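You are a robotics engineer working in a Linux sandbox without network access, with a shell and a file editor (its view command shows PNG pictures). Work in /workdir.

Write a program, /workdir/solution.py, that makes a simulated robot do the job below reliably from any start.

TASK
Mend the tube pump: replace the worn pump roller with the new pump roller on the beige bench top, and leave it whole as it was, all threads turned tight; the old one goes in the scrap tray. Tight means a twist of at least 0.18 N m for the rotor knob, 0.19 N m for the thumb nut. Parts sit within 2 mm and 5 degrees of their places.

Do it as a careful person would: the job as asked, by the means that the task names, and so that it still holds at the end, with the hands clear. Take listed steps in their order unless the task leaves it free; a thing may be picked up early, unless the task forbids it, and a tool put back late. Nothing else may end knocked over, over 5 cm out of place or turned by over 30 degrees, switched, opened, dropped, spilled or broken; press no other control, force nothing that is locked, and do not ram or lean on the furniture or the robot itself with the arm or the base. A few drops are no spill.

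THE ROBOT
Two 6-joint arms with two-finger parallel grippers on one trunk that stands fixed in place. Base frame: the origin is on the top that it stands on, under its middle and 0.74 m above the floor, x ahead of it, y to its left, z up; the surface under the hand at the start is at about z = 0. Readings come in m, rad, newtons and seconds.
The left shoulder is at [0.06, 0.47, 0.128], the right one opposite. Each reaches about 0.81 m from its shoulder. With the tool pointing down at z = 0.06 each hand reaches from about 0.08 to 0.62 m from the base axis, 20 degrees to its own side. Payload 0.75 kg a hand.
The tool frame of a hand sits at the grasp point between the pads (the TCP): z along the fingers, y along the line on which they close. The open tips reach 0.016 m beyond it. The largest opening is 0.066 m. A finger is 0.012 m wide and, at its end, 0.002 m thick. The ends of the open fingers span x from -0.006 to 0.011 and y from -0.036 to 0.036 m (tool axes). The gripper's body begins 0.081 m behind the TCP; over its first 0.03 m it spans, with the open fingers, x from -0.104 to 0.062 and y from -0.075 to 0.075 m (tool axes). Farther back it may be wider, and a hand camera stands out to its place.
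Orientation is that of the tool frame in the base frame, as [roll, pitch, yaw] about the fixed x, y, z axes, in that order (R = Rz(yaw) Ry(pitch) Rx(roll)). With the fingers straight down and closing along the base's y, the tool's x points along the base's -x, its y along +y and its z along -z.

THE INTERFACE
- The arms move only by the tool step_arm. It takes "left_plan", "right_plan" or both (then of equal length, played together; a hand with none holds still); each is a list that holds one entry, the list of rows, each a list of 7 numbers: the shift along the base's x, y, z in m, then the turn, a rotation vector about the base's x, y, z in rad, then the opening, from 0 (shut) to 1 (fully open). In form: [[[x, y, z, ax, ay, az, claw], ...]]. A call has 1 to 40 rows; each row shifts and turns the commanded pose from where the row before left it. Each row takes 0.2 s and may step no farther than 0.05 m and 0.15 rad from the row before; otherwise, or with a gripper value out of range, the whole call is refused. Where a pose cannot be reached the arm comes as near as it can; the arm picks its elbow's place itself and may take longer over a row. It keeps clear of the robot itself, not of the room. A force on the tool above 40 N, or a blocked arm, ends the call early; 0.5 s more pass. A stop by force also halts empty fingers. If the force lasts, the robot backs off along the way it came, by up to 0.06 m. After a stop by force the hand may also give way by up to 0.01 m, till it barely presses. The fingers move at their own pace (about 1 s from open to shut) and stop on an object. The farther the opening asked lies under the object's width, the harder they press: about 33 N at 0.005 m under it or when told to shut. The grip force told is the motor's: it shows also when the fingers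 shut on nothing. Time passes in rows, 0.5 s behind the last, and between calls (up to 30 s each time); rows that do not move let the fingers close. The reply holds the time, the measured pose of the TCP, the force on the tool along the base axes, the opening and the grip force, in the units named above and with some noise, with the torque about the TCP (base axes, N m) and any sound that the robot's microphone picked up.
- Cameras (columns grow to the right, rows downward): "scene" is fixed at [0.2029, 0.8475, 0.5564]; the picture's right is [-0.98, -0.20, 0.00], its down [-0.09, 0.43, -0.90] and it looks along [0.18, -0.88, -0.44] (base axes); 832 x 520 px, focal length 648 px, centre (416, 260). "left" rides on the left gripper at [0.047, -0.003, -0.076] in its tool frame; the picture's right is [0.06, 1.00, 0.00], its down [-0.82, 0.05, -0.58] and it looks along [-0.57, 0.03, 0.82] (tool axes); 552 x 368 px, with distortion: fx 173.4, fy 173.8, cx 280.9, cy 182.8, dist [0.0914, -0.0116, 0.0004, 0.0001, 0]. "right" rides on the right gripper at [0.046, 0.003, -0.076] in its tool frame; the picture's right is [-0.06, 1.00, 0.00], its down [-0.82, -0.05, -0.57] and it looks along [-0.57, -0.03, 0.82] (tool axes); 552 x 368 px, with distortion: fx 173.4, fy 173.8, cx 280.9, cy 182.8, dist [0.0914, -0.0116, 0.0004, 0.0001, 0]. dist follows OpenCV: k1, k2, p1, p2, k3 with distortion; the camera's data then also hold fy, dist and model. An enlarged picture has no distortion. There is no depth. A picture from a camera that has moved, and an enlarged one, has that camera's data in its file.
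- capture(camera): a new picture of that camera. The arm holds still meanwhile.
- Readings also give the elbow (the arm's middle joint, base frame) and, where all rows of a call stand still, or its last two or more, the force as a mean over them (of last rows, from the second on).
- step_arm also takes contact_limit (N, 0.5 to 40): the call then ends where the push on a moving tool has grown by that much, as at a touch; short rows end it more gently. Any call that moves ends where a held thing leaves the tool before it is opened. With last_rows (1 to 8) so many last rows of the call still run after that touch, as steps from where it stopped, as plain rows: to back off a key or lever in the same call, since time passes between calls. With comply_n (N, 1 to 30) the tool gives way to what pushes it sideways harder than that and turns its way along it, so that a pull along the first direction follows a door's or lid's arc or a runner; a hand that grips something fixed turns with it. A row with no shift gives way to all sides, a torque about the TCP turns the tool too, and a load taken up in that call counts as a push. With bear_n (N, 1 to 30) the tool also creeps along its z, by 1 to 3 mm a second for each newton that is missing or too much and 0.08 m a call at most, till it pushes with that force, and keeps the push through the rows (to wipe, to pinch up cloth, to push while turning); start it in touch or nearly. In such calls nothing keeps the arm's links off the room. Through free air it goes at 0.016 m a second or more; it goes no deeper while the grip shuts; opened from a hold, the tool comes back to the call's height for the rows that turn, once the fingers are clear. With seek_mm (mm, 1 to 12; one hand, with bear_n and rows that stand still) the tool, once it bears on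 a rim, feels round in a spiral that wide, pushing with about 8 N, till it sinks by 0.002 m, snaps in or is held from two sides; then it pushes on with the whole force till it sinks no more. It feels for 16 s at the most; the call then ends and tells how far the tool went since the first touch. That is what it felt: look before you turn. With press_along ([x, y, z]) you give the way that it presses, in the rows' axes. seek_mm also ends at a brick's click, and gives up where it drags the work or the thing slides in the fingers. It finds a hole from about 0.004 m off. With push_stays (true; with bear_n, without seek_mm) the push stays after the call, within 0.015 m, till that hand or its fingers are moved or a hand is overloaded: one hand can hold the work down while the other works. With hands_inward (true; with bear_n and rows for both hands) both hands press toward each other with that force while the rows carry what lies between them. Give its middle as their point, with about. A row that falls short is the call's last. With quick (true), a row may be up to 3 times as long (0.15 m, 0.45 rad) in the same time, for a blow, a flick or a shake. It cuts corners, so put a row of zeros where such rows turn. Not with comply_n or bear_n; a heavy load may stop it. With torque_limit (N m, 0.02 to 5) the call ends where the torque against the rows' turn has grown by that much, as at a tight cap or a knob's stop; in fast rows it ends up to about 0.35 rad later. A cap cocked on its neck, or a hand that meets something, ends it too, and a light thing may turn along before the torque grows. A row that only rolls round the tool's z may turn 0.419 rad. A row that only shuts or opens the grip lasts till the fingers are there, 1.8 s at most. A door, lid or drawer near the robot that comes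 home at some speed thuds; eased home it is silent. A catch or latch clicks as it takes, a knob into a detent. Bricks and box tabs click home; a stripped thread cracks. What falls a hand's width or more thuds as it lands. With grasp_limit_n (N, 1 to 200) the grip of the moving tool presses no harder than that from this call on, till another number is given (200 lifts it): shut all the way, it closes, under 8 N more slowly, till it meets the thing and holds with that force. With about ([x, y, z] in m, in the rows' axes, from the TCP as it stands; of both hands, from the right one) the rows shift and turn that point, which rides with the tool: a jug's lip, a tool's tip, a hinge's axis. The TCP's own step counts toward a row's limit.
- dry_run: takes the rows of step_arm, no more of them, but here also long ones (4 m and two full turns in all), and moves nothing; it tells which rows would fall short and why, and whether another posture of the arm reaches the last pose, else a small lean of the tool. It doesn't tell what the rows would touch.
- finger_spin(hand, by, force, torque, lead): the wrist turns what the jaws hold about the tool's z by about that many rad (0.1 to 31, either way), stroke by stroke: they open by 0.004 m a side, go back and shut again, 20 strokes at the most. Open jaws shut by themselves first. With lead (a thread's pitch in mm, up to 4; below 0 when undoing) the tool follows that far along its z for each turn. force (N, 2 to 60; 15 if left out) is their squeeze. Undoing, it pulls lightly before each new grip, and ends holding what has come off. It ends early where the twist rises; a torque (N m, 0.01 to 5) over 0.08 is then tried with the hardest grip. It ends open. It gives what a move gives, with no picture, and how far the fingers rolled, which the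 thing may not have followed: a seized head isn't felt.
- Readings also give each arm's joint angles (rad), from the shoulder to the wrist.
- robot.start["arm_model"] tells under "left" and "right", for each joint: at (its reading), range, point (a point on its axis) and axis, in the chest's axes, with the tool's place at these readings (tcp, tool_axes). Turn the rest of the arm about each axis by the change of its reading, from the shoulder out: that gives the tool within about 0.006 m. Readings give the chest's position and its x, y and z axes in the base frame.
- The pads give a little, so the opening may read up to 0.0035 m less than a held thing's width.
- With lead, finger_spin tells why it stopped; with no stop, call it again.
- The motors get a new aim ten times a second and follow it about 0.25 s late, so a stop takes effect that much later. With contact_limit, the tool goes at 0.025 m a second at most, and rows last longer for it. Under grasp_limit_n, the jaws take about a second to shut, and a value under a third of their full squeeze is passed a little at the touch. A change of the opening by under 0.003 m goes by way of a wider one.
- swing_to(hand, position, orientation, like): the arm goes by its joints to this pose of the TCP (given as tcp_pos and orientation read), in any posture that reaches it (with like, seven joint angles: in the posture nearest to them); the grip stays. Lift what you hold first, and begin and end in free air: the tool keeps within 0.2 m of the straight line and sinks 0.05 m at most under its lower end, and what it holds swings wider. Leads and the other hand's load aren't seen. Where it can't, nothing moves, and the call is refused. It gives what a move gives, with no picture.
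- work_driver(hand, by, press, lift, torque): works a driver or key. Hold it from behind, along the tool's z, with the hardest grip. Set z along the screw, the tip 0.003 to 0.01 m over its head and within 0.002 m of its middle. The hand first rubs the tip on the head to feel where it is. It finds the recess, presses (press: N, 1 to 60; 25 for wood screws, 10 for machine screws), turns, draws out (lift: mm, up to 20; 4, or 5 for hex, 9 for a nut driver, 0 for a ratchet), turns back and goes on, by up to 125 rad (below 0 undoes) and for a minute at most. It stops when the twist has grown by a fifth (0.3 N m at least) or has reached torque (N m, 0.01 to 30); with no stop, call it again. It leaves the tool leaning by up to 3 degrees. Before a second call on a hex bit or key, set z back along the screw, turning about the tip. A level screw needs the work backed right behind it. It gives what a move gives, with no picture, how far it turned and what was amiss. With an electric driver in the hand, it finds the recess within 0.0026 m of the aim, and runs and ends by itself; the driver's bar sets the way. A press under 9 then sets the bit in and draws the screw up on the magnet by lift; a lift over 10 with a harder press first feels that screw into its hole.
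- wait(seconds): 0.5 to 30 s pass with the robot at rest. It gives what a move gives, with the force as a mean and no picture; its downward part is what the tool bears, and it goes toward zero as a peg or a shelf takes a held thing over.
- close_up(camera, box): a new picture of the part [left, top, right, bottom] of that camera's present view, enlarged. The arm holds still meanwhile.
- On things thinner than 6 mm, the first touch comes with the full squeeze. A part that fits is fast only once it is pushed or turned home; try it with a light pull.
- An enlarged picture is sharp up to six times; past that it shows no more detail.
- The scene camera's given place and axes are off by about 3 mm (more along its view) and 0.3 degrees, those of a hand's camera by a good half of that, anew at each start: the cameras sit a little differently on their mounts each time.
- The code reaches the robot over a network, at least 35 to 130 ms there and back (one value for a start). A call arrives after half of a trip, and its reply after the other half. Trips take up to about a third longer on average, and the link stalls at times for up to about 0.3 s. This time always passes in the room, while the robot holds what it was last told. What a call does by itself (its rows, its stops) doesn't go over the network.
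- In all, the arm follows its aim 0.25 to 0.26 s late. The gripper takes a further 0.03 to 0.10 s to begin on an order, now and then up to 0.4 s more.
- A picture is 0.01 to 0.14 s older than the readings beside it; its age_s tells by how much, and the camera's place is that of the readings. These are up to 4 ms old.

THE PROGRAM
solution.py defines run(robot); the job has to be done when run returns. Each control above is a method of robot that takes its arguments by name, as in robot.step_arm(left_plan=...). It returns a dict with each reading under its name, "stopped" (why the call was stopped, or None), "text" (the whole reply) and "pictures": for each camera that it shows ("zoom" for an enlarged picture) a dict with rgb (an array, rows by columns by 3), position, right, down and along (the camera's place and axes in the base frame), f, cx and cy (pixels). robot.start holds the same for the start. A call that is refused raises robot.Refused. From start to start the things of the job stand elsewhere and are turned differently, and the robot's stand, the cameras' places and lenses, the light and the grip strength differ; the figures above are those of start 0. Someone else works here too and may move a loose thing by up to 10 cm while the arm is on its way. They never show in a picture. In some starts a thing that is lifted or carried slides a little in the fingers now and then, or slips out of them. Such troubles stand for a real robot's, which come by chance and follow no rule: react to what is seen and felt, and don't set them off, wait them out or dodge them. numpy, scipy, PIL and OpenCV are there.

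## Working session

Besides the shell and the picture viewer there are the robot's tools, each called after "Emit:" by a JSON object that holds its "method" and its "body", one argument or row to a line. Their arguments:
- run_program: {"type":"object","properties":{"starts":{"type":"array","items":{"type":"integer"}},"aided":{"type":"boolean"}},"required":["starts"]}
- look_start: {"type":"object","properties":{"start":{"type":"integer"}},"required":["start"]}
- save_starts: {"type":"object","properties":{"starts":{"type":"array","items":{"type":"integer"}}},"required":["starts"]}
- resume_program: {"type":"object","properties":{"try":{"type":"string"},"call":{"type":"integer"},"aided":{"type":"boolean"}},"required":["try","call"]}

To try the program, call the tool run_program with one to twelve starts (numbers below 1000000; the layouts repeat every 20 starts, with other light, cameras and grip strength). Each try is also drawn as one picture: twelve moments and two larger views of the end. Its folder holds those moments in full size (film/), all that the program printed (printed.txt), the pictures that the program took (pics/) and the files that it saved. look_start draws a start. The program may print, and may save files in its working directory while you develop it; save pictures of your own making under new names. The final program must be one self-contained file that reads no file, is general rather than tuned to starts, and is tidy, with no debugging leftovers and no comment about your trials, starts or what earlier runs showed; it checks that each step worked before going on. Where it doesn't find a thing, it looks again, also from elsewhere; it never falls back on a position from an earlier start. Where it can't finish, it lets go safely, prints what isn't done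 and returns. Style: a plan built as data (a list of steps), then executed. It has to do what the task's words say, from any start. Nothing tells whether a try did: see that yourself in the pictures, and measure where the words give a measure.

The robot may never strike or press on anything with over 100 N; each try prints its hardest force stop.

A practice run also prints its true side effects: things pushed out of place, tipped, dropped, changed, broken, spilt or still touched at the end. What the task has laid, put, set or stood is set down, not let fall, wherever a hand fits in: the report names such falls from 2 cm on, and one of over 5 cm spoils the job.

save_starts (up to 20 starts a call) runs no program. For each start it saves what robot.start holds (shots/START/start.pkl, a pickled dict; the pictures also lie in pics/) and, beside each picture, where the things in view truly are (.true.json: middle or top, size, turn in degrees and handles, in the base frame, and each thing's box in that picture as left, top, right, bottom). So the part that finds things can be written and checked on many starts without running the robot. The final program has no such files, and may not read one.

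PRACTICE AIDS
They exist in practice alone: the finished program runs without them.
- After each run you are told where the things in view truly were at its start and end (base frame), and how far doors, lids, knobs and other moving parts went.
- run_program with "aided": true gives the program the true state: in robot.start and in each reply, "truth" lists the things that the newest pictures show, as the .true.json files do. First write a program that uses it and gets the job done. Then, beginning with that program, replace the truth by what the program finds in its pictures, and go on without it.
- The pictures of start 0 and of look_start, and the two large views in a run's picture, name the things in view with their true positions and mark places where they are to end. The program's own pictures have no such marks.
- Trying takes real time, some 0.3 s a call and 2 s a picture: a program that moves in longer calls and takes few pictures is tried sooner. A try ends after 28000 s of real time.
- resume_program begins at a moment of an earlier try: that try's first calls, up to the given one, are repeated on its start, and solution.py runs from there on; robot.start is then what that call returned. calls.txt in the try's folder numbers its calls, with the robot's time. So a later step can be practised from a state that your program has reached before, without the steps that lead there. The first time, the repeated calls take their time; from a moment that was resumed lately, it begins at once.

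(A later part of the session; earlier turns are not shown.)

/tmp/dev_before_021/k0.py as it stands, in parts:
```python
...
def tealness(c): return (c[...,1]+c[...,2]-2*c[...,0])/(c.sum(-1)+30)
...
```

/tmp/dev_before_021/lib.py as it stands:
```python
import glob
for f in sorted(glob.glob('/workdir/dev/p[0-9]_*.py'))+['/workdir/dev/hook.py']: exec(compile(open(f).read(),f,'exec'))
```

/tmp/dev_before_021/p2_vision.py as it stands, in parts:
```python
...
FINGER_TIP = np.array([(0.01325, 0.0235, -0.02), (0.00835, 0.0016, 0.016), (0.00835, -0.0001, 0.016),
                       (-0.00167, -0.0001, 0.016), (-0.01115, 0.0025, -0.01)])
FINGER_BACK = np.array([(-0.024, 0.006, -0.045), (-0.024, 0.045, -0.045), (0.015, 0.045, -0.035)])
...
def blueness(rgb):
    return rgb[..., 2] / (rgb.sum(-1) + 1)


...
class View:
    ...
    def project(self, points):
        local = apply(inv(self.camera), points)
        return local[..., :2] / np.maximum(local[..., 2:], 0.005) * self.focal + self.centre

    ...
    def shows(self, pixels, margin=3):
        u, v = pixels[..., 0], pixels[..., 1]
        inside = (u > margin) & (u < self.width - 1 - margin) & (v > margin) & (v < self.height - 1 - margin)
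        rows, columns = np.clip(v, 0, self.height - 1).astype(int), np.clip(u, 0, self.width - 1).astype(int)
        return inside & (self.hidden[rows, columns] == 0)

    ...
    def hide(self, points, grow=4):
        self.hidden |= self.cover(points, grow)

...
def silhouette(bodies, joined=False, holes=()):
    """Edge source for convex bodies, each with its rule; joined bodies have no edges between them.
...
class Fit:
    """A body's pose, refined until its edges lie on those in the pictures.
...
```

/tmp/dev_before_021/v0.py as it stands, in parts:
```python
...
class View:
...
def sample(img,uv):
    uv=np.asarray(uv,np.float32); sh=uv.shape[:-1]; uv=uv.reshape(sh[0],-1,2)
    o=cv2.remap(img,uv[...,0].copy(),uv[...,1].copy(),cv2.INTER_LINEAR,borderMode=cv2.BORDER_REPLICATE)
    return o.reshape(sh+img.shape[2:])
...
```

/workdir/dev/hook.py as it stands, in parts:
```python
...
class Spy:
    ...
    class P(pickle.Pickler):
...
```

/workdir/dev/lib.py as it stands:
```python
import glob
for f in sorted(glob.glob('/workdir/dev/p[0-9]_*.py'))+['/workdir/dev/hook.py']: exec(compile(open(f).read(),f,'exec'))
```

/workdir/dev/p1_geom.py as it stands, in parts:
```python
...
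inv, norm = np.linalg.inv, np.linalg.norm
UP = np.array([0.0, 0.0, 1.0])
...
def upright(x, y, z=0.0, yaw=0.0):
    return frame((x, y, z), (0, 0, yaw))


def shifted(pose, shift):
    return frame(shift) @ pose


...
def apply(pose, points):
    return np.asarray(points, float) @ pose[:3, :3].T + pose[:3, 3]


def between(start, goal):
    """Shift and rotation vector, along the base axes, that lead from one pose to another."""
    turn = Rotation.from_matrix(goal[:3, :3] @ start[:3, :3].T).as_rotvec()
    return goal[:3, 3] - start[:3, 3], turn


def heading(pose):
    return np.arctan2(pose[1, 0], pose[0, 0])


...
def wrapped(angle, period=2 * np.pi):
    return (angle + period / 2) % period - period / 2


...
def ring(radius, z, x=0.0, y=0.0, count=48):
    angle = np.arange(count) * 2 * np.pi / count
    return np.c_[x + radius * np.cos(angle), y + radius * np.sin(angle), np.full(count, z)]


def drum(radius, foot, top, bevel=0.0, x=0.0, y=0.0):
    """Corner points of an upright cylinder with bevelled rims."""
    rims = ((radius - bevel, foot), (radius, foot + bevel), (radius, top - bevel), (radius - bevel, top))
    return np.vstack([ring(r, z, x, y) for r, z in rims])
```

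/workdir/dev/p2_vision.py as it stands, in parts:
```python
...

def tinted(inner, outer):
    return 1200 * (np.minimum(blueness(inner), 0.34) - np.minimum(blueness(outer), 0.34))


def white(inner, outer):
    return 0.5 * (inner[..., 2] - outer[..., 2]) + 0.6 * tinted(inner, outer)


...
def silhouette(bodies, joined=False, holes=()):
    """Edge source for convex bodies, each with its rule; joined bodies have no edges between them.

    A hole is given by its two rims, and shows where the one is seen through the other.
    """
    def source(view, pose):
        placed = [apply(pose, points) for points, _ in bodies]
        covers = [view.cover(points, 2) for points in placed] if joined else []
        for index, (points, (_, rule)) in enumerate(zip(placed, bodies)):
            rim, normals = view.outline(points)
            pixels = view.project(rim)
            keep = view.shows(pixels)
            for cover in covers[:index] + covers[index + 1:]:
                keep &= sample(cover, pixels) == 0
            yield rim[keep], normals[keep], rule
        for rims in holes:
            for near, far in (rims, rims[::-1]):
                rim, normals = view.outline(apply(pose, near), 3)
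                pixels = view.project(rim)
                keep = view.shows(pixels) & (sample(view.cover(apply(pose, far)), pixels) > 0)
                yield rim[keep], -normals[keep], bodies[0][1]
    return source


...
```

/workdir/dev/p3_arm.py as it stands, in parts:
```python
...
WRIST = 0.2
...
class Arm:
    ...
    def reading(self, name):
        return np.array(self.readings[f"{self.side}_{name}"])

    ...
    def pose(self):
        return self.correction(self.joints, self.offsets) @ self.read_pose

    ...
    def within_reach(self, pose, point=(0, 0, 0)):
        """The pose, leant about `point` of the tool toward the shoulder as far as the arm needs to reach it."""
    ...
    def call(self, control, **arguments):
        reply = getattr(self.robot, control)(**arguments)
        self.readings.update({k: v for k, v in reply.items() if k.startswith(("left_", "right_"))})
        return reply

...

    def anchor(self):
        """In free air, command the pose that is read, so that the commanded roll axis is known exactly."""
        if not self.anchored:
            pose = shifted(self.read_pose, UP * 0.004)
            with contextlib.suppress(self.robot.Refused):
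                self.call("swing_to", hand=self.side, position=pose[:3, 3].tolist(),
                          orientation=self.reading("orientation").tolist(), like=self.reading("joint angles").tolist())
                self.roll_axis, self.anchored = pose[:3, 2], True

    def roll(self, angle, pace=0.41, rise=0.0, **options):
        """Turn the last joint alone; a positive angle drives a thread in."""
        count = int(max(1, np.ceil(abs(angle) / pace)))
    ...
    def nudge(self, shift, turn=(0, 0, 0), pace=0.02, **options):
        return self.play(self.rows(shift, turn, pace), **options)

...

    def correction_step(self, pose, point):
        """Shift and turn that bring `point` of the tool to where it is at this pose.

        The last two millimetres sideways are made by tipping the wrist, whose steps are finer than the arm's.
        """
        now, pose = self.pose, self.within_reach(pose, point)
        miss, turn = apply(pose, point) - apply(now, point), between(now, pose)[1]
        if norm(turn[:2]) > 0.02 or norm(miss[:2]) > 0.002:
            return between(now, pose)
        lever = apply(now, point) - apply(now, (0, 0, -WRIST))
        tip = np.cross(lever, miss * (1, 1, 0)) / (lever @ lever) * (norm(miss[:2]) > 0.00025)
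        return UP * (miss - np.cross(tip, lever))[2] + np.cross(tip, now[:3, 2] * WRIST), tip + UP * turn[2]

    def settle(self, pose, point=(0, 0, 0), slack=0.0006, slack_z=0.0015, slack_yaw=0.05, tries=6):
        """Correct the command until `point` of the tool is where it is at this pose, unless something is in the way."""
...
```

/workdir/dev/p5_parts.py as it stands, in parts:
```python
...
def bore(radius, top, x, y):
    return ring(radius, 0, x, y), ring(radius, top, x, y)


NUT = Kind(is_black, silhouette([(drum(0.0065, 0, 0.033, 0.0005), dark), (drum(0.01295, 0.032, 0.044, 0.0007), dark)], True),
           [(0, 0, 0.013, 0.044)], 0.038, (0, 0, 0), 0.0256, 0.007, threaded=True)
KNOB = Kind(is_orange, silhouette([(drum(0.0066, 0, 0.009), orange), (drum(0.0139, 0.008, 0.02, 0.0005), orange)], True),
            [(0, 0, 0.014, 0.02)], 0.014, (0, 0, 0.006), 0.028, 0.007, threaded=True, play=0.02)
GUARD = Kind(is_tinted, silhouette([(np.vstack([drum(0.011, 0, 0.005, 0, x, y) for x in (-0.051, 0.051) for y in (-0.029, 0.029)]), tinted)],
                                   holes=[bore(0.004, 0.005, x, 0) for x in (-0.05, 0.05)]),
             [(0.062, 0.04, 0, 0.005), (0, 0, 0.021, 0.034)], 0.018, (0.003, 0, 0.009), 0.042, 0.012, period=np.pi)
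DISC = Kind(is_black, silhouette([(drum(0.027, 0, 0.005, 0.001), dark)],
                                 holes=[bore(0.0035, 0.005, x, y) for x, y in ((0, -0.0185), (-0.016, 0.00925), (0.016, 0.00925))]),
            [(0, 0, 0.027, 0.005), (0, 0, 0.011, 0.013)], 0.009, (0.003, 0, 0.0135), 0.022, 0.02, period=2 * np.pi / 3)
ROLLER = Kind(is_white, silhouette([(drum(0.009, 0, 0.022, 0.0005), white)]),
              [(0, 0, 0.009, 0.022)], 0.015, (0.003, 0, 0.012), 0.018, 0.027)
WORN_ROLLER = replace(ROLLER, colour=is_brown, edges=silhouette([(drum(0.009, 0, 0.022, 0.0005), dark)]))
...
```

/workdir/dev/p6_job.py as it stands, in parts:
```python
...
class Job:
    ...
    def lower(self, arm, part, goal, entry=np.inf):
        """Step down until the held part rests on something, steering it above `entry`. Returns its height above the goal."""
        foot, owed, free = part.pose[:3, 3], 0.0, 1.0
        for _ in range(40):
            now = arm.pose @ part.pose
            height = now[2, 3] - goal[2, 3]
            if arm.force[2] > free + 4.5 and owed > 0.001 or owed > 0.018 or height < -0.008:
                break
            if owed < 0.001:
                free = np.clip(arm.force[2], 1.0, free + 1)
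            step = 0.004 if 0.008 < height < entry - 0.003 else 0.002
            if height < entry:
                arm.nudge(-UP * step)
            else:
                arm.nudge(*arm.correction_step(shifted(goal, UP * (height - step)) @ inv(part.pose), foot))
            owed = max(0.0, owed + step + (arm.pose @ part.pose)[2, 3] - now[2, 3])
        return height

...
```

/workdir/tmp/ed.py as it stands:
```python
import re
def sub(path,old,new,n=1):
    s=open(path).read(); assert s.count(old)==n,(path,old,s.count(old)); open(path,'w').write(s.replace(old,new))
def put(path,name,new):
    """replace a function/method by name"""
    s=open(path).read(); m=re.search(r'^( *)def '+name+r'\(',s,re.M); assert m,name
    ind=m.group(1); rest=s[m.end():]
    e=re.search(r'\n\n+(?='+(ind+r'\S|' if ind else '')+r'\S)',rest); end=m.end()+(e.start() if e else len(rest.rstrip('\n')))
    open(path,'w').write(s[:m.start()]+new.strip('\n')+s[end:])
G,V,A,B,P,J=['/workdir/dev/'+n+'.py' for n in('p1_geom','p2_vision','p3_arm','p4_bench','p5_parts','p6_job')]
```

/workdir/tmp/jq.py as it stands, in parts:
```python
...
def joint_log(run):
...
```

```bash
cd /workdir; cat > tmp/cases.py <<'E'
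exec(open('/workdir/dev/lib.py').read())
import glob
KINDS={'thumb nut':NUT,'pump guard':GUARD,'rotor knob':KNOB,'rotor disc':DISC,'worn pump roller':WORN_ROLLER,'pump roller':ROLLER}
def cases(kind,who,runs=('017','020','021')):
    for run in sorted(r for n in runs for r in glob.glob(f'/workdir/runs/{n}_start*')):
        if not os.path.exists(run+'/views.pkl'): continue
        D=pickle.load(open(run+'/views.pkl','rb')); files=sorted(glob.glob(run+'/pics/*_zoom.png'),key=lambda f:int(os.path.basename(f).split('_')[0]))
        for i,(d,f) in enumerate(zip(D,files)):
            fs=[x for x in d.get('fits',[]) if x[0]==who]
            if not fs or not d['truth']: continue
            p0=fs[0][1]; t=min((t for t in d['truth'] if t['name'] in KINDS),key=lambda t:norm(np.array(t['centre'])-apply(p0,(0,0,KINDS[t['name']].height/2))))
            if KINDS[t['name']] is not kind or norm(np.array(t['centre'][:2])-p0[:2,3])>.03: continue
            v=View(dict(rgb=cv2.imread(f)[...,::-1],f=d['f'],cx=d['centre'][0]+.5,cy=d['centre'][1]+.5),d['camera'],d['gains'])
            v.tool,v.gap=d['tool'],d['gap']
            for side in (-1,1): v.hide(apply(v.tool,(np.vstack([FINGER_TIP,FINGER_BACK])+(0,d['gap']/2,0))*(1,side,1)))
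            yield f'{run[14:]} v{i}',v,p0,t
E
cat > tmp/d3.py <<'E'
exec(open('/workdir/tmp/cases.py').read())
E0=silhouette([(drum(0.027, 0, 0.005, 0.001), dark)])
HOLES=[(0,-.0185),(-.016,.00925),(.016,.00925)]
def scan(view,pose,cap=25,d=.0007):
    turns=np.radians(np.arange(-60,60,1.0))
    rims=[np.vstack([ring(r,.005,x,y,24) for x,y in HOLES]) for r in(.0035-d,.0035+d)]
    sc=[]
    for a in turns:
        i,o=(view.project(apply(pose@upright(0,0,0,a),r)) for r in rims)
        seen=view.shows(i)&view.shows(o)
        c=np.minimum(norm(sample(view.rgb,i)-sample(view.rgb,o),axis=1),cap)
        sc.append((c*seen).sum()/(seen.sum()+8))
    sc=np.array(sc); k=sc.argmax(); far=abs(wrapped(turns-turns[k],np.radians(120)))>np.radians(12)
    return pose@upright(0,0,0,turns[k]),sc[k],sc[far].max()
for who in('sight','refit_held'):
    R=[]
    for name,v,p0,t in cases(DISC,who):
        fr=[.004,.004,.001,.005,.005,0] if who=='sight' else [.003,.003,.002,.03,.03,0]
        f=Fit([v],E0,p0,fr,(25,12,6,3,2))
        p,s,s2=scan(v,f.pose)
        e=wrapped(np.degrees(heading(p))-t['yaw'],120); over=p0[2,3]>.09 and norm(p0[:2,3]-[x for x in pickle.load(open('runs/'+name.split()[0]+'/views.pkl','rb'))[0]['truth'] if x['name']=='pump drive'][0]['centre'][:2])<.05
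        R.append((e,s,s2,f.share,over))
        if abs(e)>3 or s<1.3*s2 or f.share<.8: print(who,name,'err %.1f score %.1f/%.1f share %.2f'%(e,s,s2,f.share),over)
    R=np.array(R); print(who,len(R),'err sd',R[:,0].std(),np.percentile(abs(R[:,0]),[50,90,100]),'score',np.percentile(R[:,1],[0,10,50]))
E
python3 tmp/d3.py 2>&1 | tail -60
```

```text
sight 017_start3 v93 err 3.7 score 20.1/10.4 share 0.88 False
sight 017_start3 v131 err 1.4 score 17.7/8.6 share 0.43 False
sight 017_start3 v132 err 1.1 score 20.5/8.9 share 0.74 False
sight 021_start0 v76 err 4.0 score 19.9/9.2 share 1.00 False
sight 021_start12 v39 err -3.4 score 19.2/6.7 share 1.00 False
sight 021_start12 v65 err -4.5 score 19.7/7.7 share 1.00 False
sight 021_start12 v76 err -3.7 score 19.5/7.4 share 1.00 False
sight 021_start13 v53 err 3.6 score 19.8/8.5 share 1.00 False
sight 021_start18 v87 err -3.6 score 19.7/10.9 share 1.00 False
sight 81 err sd 1.7862032632907596 [1.3839 2.7484 4.4603] score [16.8625 17.7907 19.6748]
Traceback (most recent call last):
  File "/workdir/tmp/d3.py", line 21, in <module>
    e=wrapped(np.degrees(heading(p))-t['yaw'],120); over=p0[2,3]>.09 and norm(p0[:2,3]-[x for x in pickle.load(open('runs/'+name.split()[0]+'/views.pkl','rb'))[0]['truth'] if x['name']=='pump drive'][0]['centre'][:2])<.05
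                                                                                       ~~~~~~~~~~~~~~~~~~~~~~~~~~~~~~~~~~~~~~~~~~~~~~~~~~~~~~~~~~~~~~~~~~~~~~~~~~~~~~~~~~~~~~~~~~~~~~~~~~~~~~~~~~~~~~~~^^^
IndexError: list index out of range
```

```bash
cd /workdir; sed -i "s/; over=p0.*/; over=p0[2,3]>.09 and abs(p0[1,3]-.05)<.09/; s/for who in('sight','refit_held')/for who in('refit_held',)/" tmp/d3.py; python3 tmp/d3.py 2>&1 | tail -40
```

```text
refit_held 021_start14 v67 err 1.7 score 17.7/8.3 share 0.63 True
refit_held 021_start14 v69 err -2.4 score 13.1/6.8 share 0.70 True
refit_held 021_start14 v96 err 1.2 score 15.1/7.5 share 0.49 True
refit_held 021_start14 v98 err -2.2 score 15.8/7.5 share 0.57 True
refit_held 021_start14 v100 err -1.3 score 15.9/6.9 share 0.66 True
refit_held 021_start14 v102 err -0.9 score 14.6/6.3 share 0.59 True
refit_held 021_start14 v104 err 2.2 score 16.0/7.9 share 0.61 True
refit_held 021_start14 v106 err 1.7 score 17.1/6.9 share 0.61 True
refit_held 021_start14 v108 err 0.7 score 16.8/7.7 share 0.64 True
refit_held 021_start14 v135 err 1.0 score 16.7/9.5 share 0.74 True
refit_held 021_start14 v137 err 0.2 score 12.5/10.1 share 0.69 True
refit_held 021_start14 v139 err 2.9 score 11.4/8.7 share 0.69 True
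refit_held 021_start14 v141 err -2.0 score 15.4/7.0 share 0.68 True
refit_held 021_start14 v143 err -2.2 score 14.0/7.1 share 0.68 True
refit_held 021_start14 v145 err 3.2 score 14.8/8.0 share 0.68 True
refit_held 021_start14 v147 err -3.2 score 13.9/6.1 share 0.67 True
refit_held 021_start14 v196 err -0.8 score 19.0/7.2 share 0.77 True
refit_held 021_start14 v198 err -1.7 score 17.2/8.0 share 0.78 True
refit_held 021_start14 v200 err 1.6 score 16.6/7.2 share 0.65 True
refit_held 021_start14 v202 err -0.5 score 16.3/7.5 share 0.71 True
refit_held 021_start14 v204 err -2.0 score 17.3/7.7 share 0.72 True
refit_held 021_start14 v206 err 0.6 score 16.8/7.8 share 0.64 True
refit_held 021_start14 v208 err -1.1 score 17.1/6.9 share 0.63 True
refit_held 021_start14 v210 err 3.1 score 18.1/7.4 share 0.90 False
refit_held 021_start14 v235 err 0.0 score 14.3/8.4 share 0.72 True
refit_held 021_start14 v237 err 3.6 score 15.1/7.7 share 0.64 True
refit_held 021_start18 v93 err 0.7 score 16.7/8.9 share 0.75 True
refit_held 021_start2 v36 err 2.5 score 12.7/6.0 share 0.69 True
refit_held 021_start2 v59 err -0.0 score 12.8/7.5 share 0.72 True
refit_held 021_start4 v55 err -2.2 score 15.3/7.1 share 0.59 True
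refit_held 021_start4 v93 err -2.4 score 15.3/8.2 share 0.61 True
refit_held 021_start4 v95 err -2.4 score 16.4/8.4 share 0.60 True
refit_held 021_start4 v97 err -3.2 score 16.1/6.4 share 0.58 True
refit_held 021_start6 v55 err -5.2 score 15.3/8.6 share 0.66 True
refit_held 021_start6 v57 err -3.5 score 16.3/7.4 share 0.98 False
refit_held 021_start6 v98 err -1.3 score 16.1/10.1 share 0.79 True
refit_held 021_start7 v79 err -1.5 score 13.5/7.8 share 0.66 True
refit_held 021_start8 v36 err 2.8 score 9.1/7.1 share 0.81 True
refit_held 021_start9 v53 err -0.4 score 14.9/6.3 share 0.68 True
refit_held 127 err sd 2.045507440302958 [1.6854 3.2084 6.6176] score [ 9.0799 12.479  15.8793]
```

```bash
cd /workdir; cat > tmp/d4.py <<'E'
exec(open('/workdir/tmp/d3.py').read().split("for who in")[0])
def contrast(inner,outer): return 1.5*norm(inner-outer,axis=-1)
def dark2(inner,outer): return (norm(outer-inner,axis=-1)/1.7)*(inner.max(-1)<125)*(abs(tealness(inner))<.08)
E2=silhouette([(drum(0.027, 0, 0.005, 0.001), dark2)])
out={k:[] for k in 'abc'}; prev=None; sh={k:[] for k in 'abc'}
for name,v,p0,t in cases(DISC,'refit_held',('021',)):
    fr=[.003,.003,.002,.03,.03,0]; P={}
    for k,E in(('a',E0),('b',DISC.edges),('c',E2)):
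        f=Fit([v],E,p0,fr,(5,3,2)); sh[k].append(f.share)
        P[k]=inv(v.tool)@scan(v,f.pose)[0]
    run,i=name.split(); i=int(i[1:])
    if prev and prev[0]==run and i-prev[1]<=2 and '14' not in run:
        for k in P: d=inv(prev[2][k])@P[k]; out[k].append(np.r_[d[:3,3]*1000,np.degrees(between(np.eye(4),d)[1])])
    prev=(run,i,P)
for k in out: print(k,len(out[k]),np.percentile(abs(np.array(out[k])),[50,90],axis=0).round(2).tolist(),np.percentile(sh[k],[0,10,50]))
E
python3 tmp/d4.py 2>&1 | tail
```

```text
a 33 [[0.02, 0.08, 0.41, 1.37, 0.18, 1.99], [0.08, 0.2, 0.76, 2.71, 0.94, 4.0]] [0.2188 0.6133 0.8161]
b 33 [[0.02, 0.07, 0.31, 0.46, 0.13, 1.0], [0.07, 0.14, 0.83, 2.72, 0.73, 4.0]] [0.0919 0.4875 0.679 ]
c 33 [[0.02, 0.12, 0.51, 2.19, 0.24, 1.01], [0.09, 0.27, 1.08, 3.34, 0.96, 4.02]] [0.0938 0.6495 0.8168]
```

```bash
cd /workdir; cat > tmp/d5.py <<'E'
exec(open('/workdir/tmp/cases.py').read())
BODY=np.vstack([drum(0.011, 0, 0.005, 0, x, y) for x in (-0.051, 0.051) for y in (-0.029, 0.029)])
def t2(inner,outer): return 900*(np.minimum(tealness(inner),.0)-np.minimum(tealness(outer),.0))
def t3(inner,outer): return 600*(np.minimum(tealness(inner),.03)-np.minimum(tealness(outer),.03))
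def t4(inner,outer): return 600*(tealness(inner)-tealness(outer))
for who in('sight','refit_held'):
  S=[]
  for name,v,p0,t in cases(GUARD,who):
    fr=[.004,.004,.001,.005,.005,.05] if who=='sight' else [.003,.003,.002,.03,.03,.03]
    if who=='sight': p0=upright(*p0[:2,3],0,np.radians(t['yaw']))
    fs=[Fit([v],silhouette([(BODY,r)]),p0,fr,(25,12,6,3,2) if who=='sight' else (5,3,2)) for r in(tinted,t2,t3,t4)]
    f=max(fs,key=lambda f:f.share); pts,n,_=next(silhouette([(BODY,tinted)])(v,f.pose)); px=v.project(pts)
    i,o=sample(v.rgb,px-3*n),sample(v.rgb,px+3*n)
    S.append([f.share for f in fs]+[np.median(tealness(i)),np.median(tealness(o)),np.median(blueness(i)-blueness(o))])
  S=np.array(S); print(who,len(S)); print(np.percentile(S,[0,5,25,50,100],axis=0).round(3))
E
python3 tmp/d5.py 2>&1 | tail -20
```

```text
sight 77
[[ 0.099  0.085  0.085  0.085 -0.093 -0.104  0.   ]
 [ 0.487  0.712  0.704  0.704 -0.051 -0.103  0.014]
 [ 0.753  0.935  0.935  0.935 -0.049 -0.1    0.015]
 [ 0.905  0.979  0.979  0.979 -0.043 -0.098  0.016]
 [ 1.     1.     1.     1.    -0.019 -0.094  0.022]]
refit_held 74
[[ 0.021  0.021  0.021  0.021 -0.101 -0.103  0.   ]
 [ 0.482  0.471  0.498  0.572 -0.021 -0.102  0.016]
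 [ 0.522  0.501  0.55   0.607 -0.017 -0.098  0.019]
 [ 0.577  0.542  0.596  0.672 -0.008 -0.079  0.02 ]
 [ 0.986  0.904  0.918  1.     0.036 -0.026  0.027]]
```

```bash
cd /workdir; cat > tmp/d6.py <<'E'
exec(open('/workdir/tmp/d5.py').read().split('for who')[0])
H=[bore(0.004, 0.005, x, 0) for x in (-0.05, 0.05)]
rules=dict(old=tinted,t2=t2,t3=t3,t4=t4); out={k:[] for k in rules}; prev=None
for name,v,p0,t in cases(GUARD,'refit_held',('017','021')):
    over=norm(p0[:2,3]-[.29,.04])<.13 and p0[2,3]>.1
    fr=[.003,.003,.002,.03,.03,.03*(not over)]
    P={k:inv(v.tool)@Fit([v],silhouette([(BODY,r)],holes=H),p0,fr,(5,3,2)).pose for k,r in rules.items()}
    run,i=name.split(); i=int(i[1:])
    if prev and prev[0]==run and i-prev[1]<=2:
        for k in P: d=inv(prev[2][k])@P[k]; out[k].append(np.r_[d[:3,3]*1000,np.degrees(between(np.eye(4),d)[1])])
    prev=(run,i,P)
for k in out: print(k,len(out[k]),np.percentile(abs(np.array(out[k])),[50,90,100],axis=0).round(2).tolist())
E
python3 tmp/d6.py 2>&1 | tail -20
```

```text
old 46 [[0.27, 0.11, 0.16, 0.4, 0.42, 0.0], [0.64, 0.38, 0.49, 1.12, 0.95, 0.12], [1.06, 2.38, 4.46, 3.05, 1.32, 0.58]]
t2 46 [[0.26, 0.12, 0.13, 0.24, 0.39, 0.01], [0.75, 0.34, 0.67, 0.98, 0.98, 0.14], [1.64, 2.56, 3.68, 4.37, 3.2, 0.58]]
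t3 46 [[0.28, 0.11, 0.17, 0.42, 0.44, 0.01], [0.79, 0.66, 0.54, 1.13, 0.91, 0.14], [1.17, 2.01, 3.91, 2.98, 2.52, 0.58]]
t4 46 [[0.24, 0.11, 0.13, 0.29, 0.42, 0.0], [0.59, 0.9, 0.52, 1.53, 0.99, 0.14], [0.91, 2.2, 3.94, 2.47, 1.33, 0.59]]
```

```bash
cd /workdir; cat > tmp/d7.py <<'E'
exec(open('/workdir/tmp/jq.py').read().split("if __name__")[0])
R=[]
for s in (0,2,4,6,7,8,9,10,12,13,18):
    for n,side,name,qc,q,C,Rd,F,gap,rows in joint_log(f'runs/021_start{s}'):
        if name=='step_arm' and rows>=4 and gap>.028:
            sh=np.array([.06,.47*(1 if side=='left' else -1)]); way=Rd[:2,3]-sh; r=norm(way); d=C[:3,3]-Rd[:3,3]
            R.append((s,r,d[2]*1000,d[:2]@way/r*1000))
R=np.array(R)
for lo in np.arange(.1,.62,.05):
    m=(R[:,1]>lo)&(R[:,1]<lo+.05)
    if m.sum()>3: print(round(lo,2),m.sum(),np.percentile(R[m,2],[5,25,50,75,95]).round(1),np.percentile(R[m,3],[5,50,95]).round(1))
for s in np.unique(R[:,0]):
    m=(R[:,0]==s)&(R[:,1]>.45); print(int(s),m.sum(),np.percentile(R[m,2],[5,50,95]).round(1) if m.sum() else '')
E
python3 tmp/d7.py
```

```text
0.1 22 [-7.4 -1.9 -0.8  0.1  2.3] [-2.6 -2.1  0.3]
0.15 177 [-5.7 -3.6 -2.1 -0.4  2.3] [-5.  -2.3 -0.2]
0.2 43 [-5.2 -1.6  0.1  3.9  6.2] [-3.7 -0.3  3.2]
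0.25 93 [-4.9 -0.5  1.5  4.3  7.8] [-4.9  0.3  6.4]
0.3 148 [-3.8  0.1  3.   5.   8.5] [-5.3  0.2  6.3]
0.35 90 [-3.5  2.6  5.2  7.9 10. ] [-5.7 -0.4  6.5]
0.4 103 [-1.9  3.4  7.6 11.5 13.3] [-6.1  0.6  6.2]
0.45 359 [ 0.5  4.7  7.8 10.3 15.1] [-2.2  1.2  2.7]
0.5 244 [ 1.4  5.6  9.7 14.1 18.8] [-2.5  0.7  2.7]
0.55 91 [ 3.   6.2  9.6 14.2 22.3] [-4.7  0.6  2.4]
0.6 4 [ 7.5  7.6  8.8 11.1 13.9] [-1.4  0.8  2.3]
0 57 [ 4.5  9.3 18.2]
2 54 [ 3.   7.5 13.4]
4 80 [ 1.   9.4 17.5]
6 53 [ 1.3  7.9 19.1]
7 66 [ 1.   9.  16.3]
8 54 [ 2.6  7.7 12.7]
9 56 [ 3.4 10.2 20.3]
10 113 [ 1.7  9.3 19.2]
12 47 [-0.4  3.3 13.7]
13 54 [ 4.4  8.5 17.7]
18 64 [ 0.8  9.  17.9]
```

```bash
cd /workdir; rm -rf /tmp/dev_021; cp -r dev /tmp/dev_021; cat > tmp/e22.py <<'E'
exec(open('/workdir/tmp/ed.py').read())
# ---- vision
put(V,'tinted','''
def tinted(inner, outer):
    return 900 * (np.minimum(tealness(inner), 0) - np.minimum(tealness(outer), 0))
''')
sub(V,"0.5 * (inner[..., 2] - outer[..., 2]) + 0.6 * tinted(inner, outer)","0.5 * (inner[..., 2] - outer[..., 2]) + 0.4 * tinted(inner, outer)")
sub(V,"    A hole is given by its two rims, and shows where the one is seen through the other.\n","    A hole is given by its two rims. Clear of the bench, it shows where the one is seen through the other.\n")
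sub(V,"        for rims in holes:\n","        for rims in holes if pose[2, 3] > 0.01 else ():\n")
# ---- arm
put(A,'anchor','''
    def anchor(self):
        """In free air, command the pose that is read, so that the commanded roll axis is known exactly."""
        if not self.anchored:
            sag = 0.03 * (norm(self.pose[:2, 3] - self.shoulder[:2]) - 0.2)
            pose = shifted(self.read_pose, UP * sag)
            with contextlib.suppress(self.robot.Refused):
                self.call("swing_to", hand=self.side, position=pose[:3, 3].tolist(),
                          orientation=self.reading("orientation").tolist(), like=self.reading("joint angles").tolist())
                self.roll_axis, self.anchored = pose[:3, 2], True
''')
put(A,'correction_step','''
    def correction_step(self, pose, point):
        """Shift and turn that bring `point` of the tool to where it is at this pose.

        The last millimetres sideways are made by tipping the wrist, whose steps are finer than the arm's.
        """
        now, pose = self.pose, self.within_reach(pose, point)
        miss, turn = apply(pose, point) - apply(now, point), between(now, pose)[1]
        lever = apply(now, point) - apply(now, (0, 0, -WRIST))
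        tip = np.cross(lever, miss * (1, 1, 0)) / (lever @ lever) * (norm(miss[:2]) > 0.00025)
        if norm((turn - tip)[:2]) > 0.022 or now[2, 2] > -0.9:
            return between(now, pose)
        return UP * (miss - np.cross(tip, lever))[2] + np.cross(tip, now[:3, 2] * WRIST), tip + UP * turn[2]
''')
put(A,'settle','''
    def settle(self, pose, point=(0, 0, 0), slack=0.0006, slack_z=0.003, slack_yaw=0.05, tries=7):
        """Correct the command until `point` of the tool is where it is at this pose, unless something is in the way.

        The arm rises and sinks in jerks, so its height is corrected only in part, and only where it has to be.
        """
        pose, owed = self.within_reach(pose, point), np.zeros(3)
        for attempt in range(tries + 1):
            now = self.pose
            miss, turn = apply(pose, point) - apply(now, point), between(now, pose)[1]
            level = abs(miss[2]) < slack_z
            if level and norm(miss[:2]) < slack and norm(turn[:2]) < 0.028 and abs(turn[2]) < slack_yaw:
                return True
            if norm(owed) > 0.006 and norm(self.force) > 10:
                self.nudge(-owed)
                return False
            if attempt < tries:
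                shift, turn = self.correction_step(shifted(pose, -UP * miss[2] * (1 if level else 0.3)), point)
                self.nudge(shift, turn)
                owed += shift - between(now, self.pose)[0]
        return norm(miss[:2]) < 2 * slack and abs(miss[2]) < 2 * slack_z
''')
E
python3 tmp/e22.py; cat tmp/c7.py | head -70; cat dev/lib.py
```

```text
exec(open('/workdir/dev/lib.py').read())
import glob,json
class Rb:
    start=None;Refused=None;n=0
for s in range(20):
    rb=Rb(); rb.start=pickle.load(open(f'shots/{s}/start.pkl','rb')); job=Job(rb); T=[]
    for f in glob.glob(f'shots/{s}/pics/*.true.json'):
        t=json.load(open(f)); T+=t if isinstance(t,list) else t.get('things',t)
    g=lambda n,c=lambda t:True:[upright(*t['centre'][:2],0,np.radians(t['yaw'])) for t in T if t['name']==n and c(t)]
    job.pump=g('pump drive')[0]; job.tray=(g('scrap tray') or [upright(.25,-.2)])[0]; r=g('pump roller',lambda t:t['centre'][2]<.03)
    p=job.parts['new roller']; p.place='bench'; p.pose=r[0] if r else upright(.2,.2); job.map_bench((CELLS[...,0]<job.pump[0,3]+.13)&(abs(CELLS[...,1])<.4))
    o=[]
    for n in('left nut','right nut','guard','knob','disc','worn roller'):
        p=job.parts[n]; st,a,gr=job.best_grip(p,shifted(job.tray,UP*.004) if 'worn' in n else None); p.place='hand'; p.pose=inv(gr); spot=job.parking_spot(a,p,False) if 'worn' not in n else job.tray; p.place='bench' if 'worn' not in n else 'tray'; p.pose=spot
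        o.append(f'{a.side[0]}{st:.1f}')
    for n in('new roller','disc','knob','guard','left nut','right nut'):
        p=job.parts[n]; st,a,gr=job.best_grip(p,job.pump@p.seat); p.place='seat'; o.append(f'{a.side[0]}{st:.1f}')
    print(s,mm(job.pump[:2,3]),dg(heading(job.pump)),bool(r),*o)
import glob
for f in sorted(glob.glob('/workdir/dev/p[0-9]_*.py'))+['/workdir/dev/hook.py']: exec(compile(open(f).read(),f,'exec'))
```

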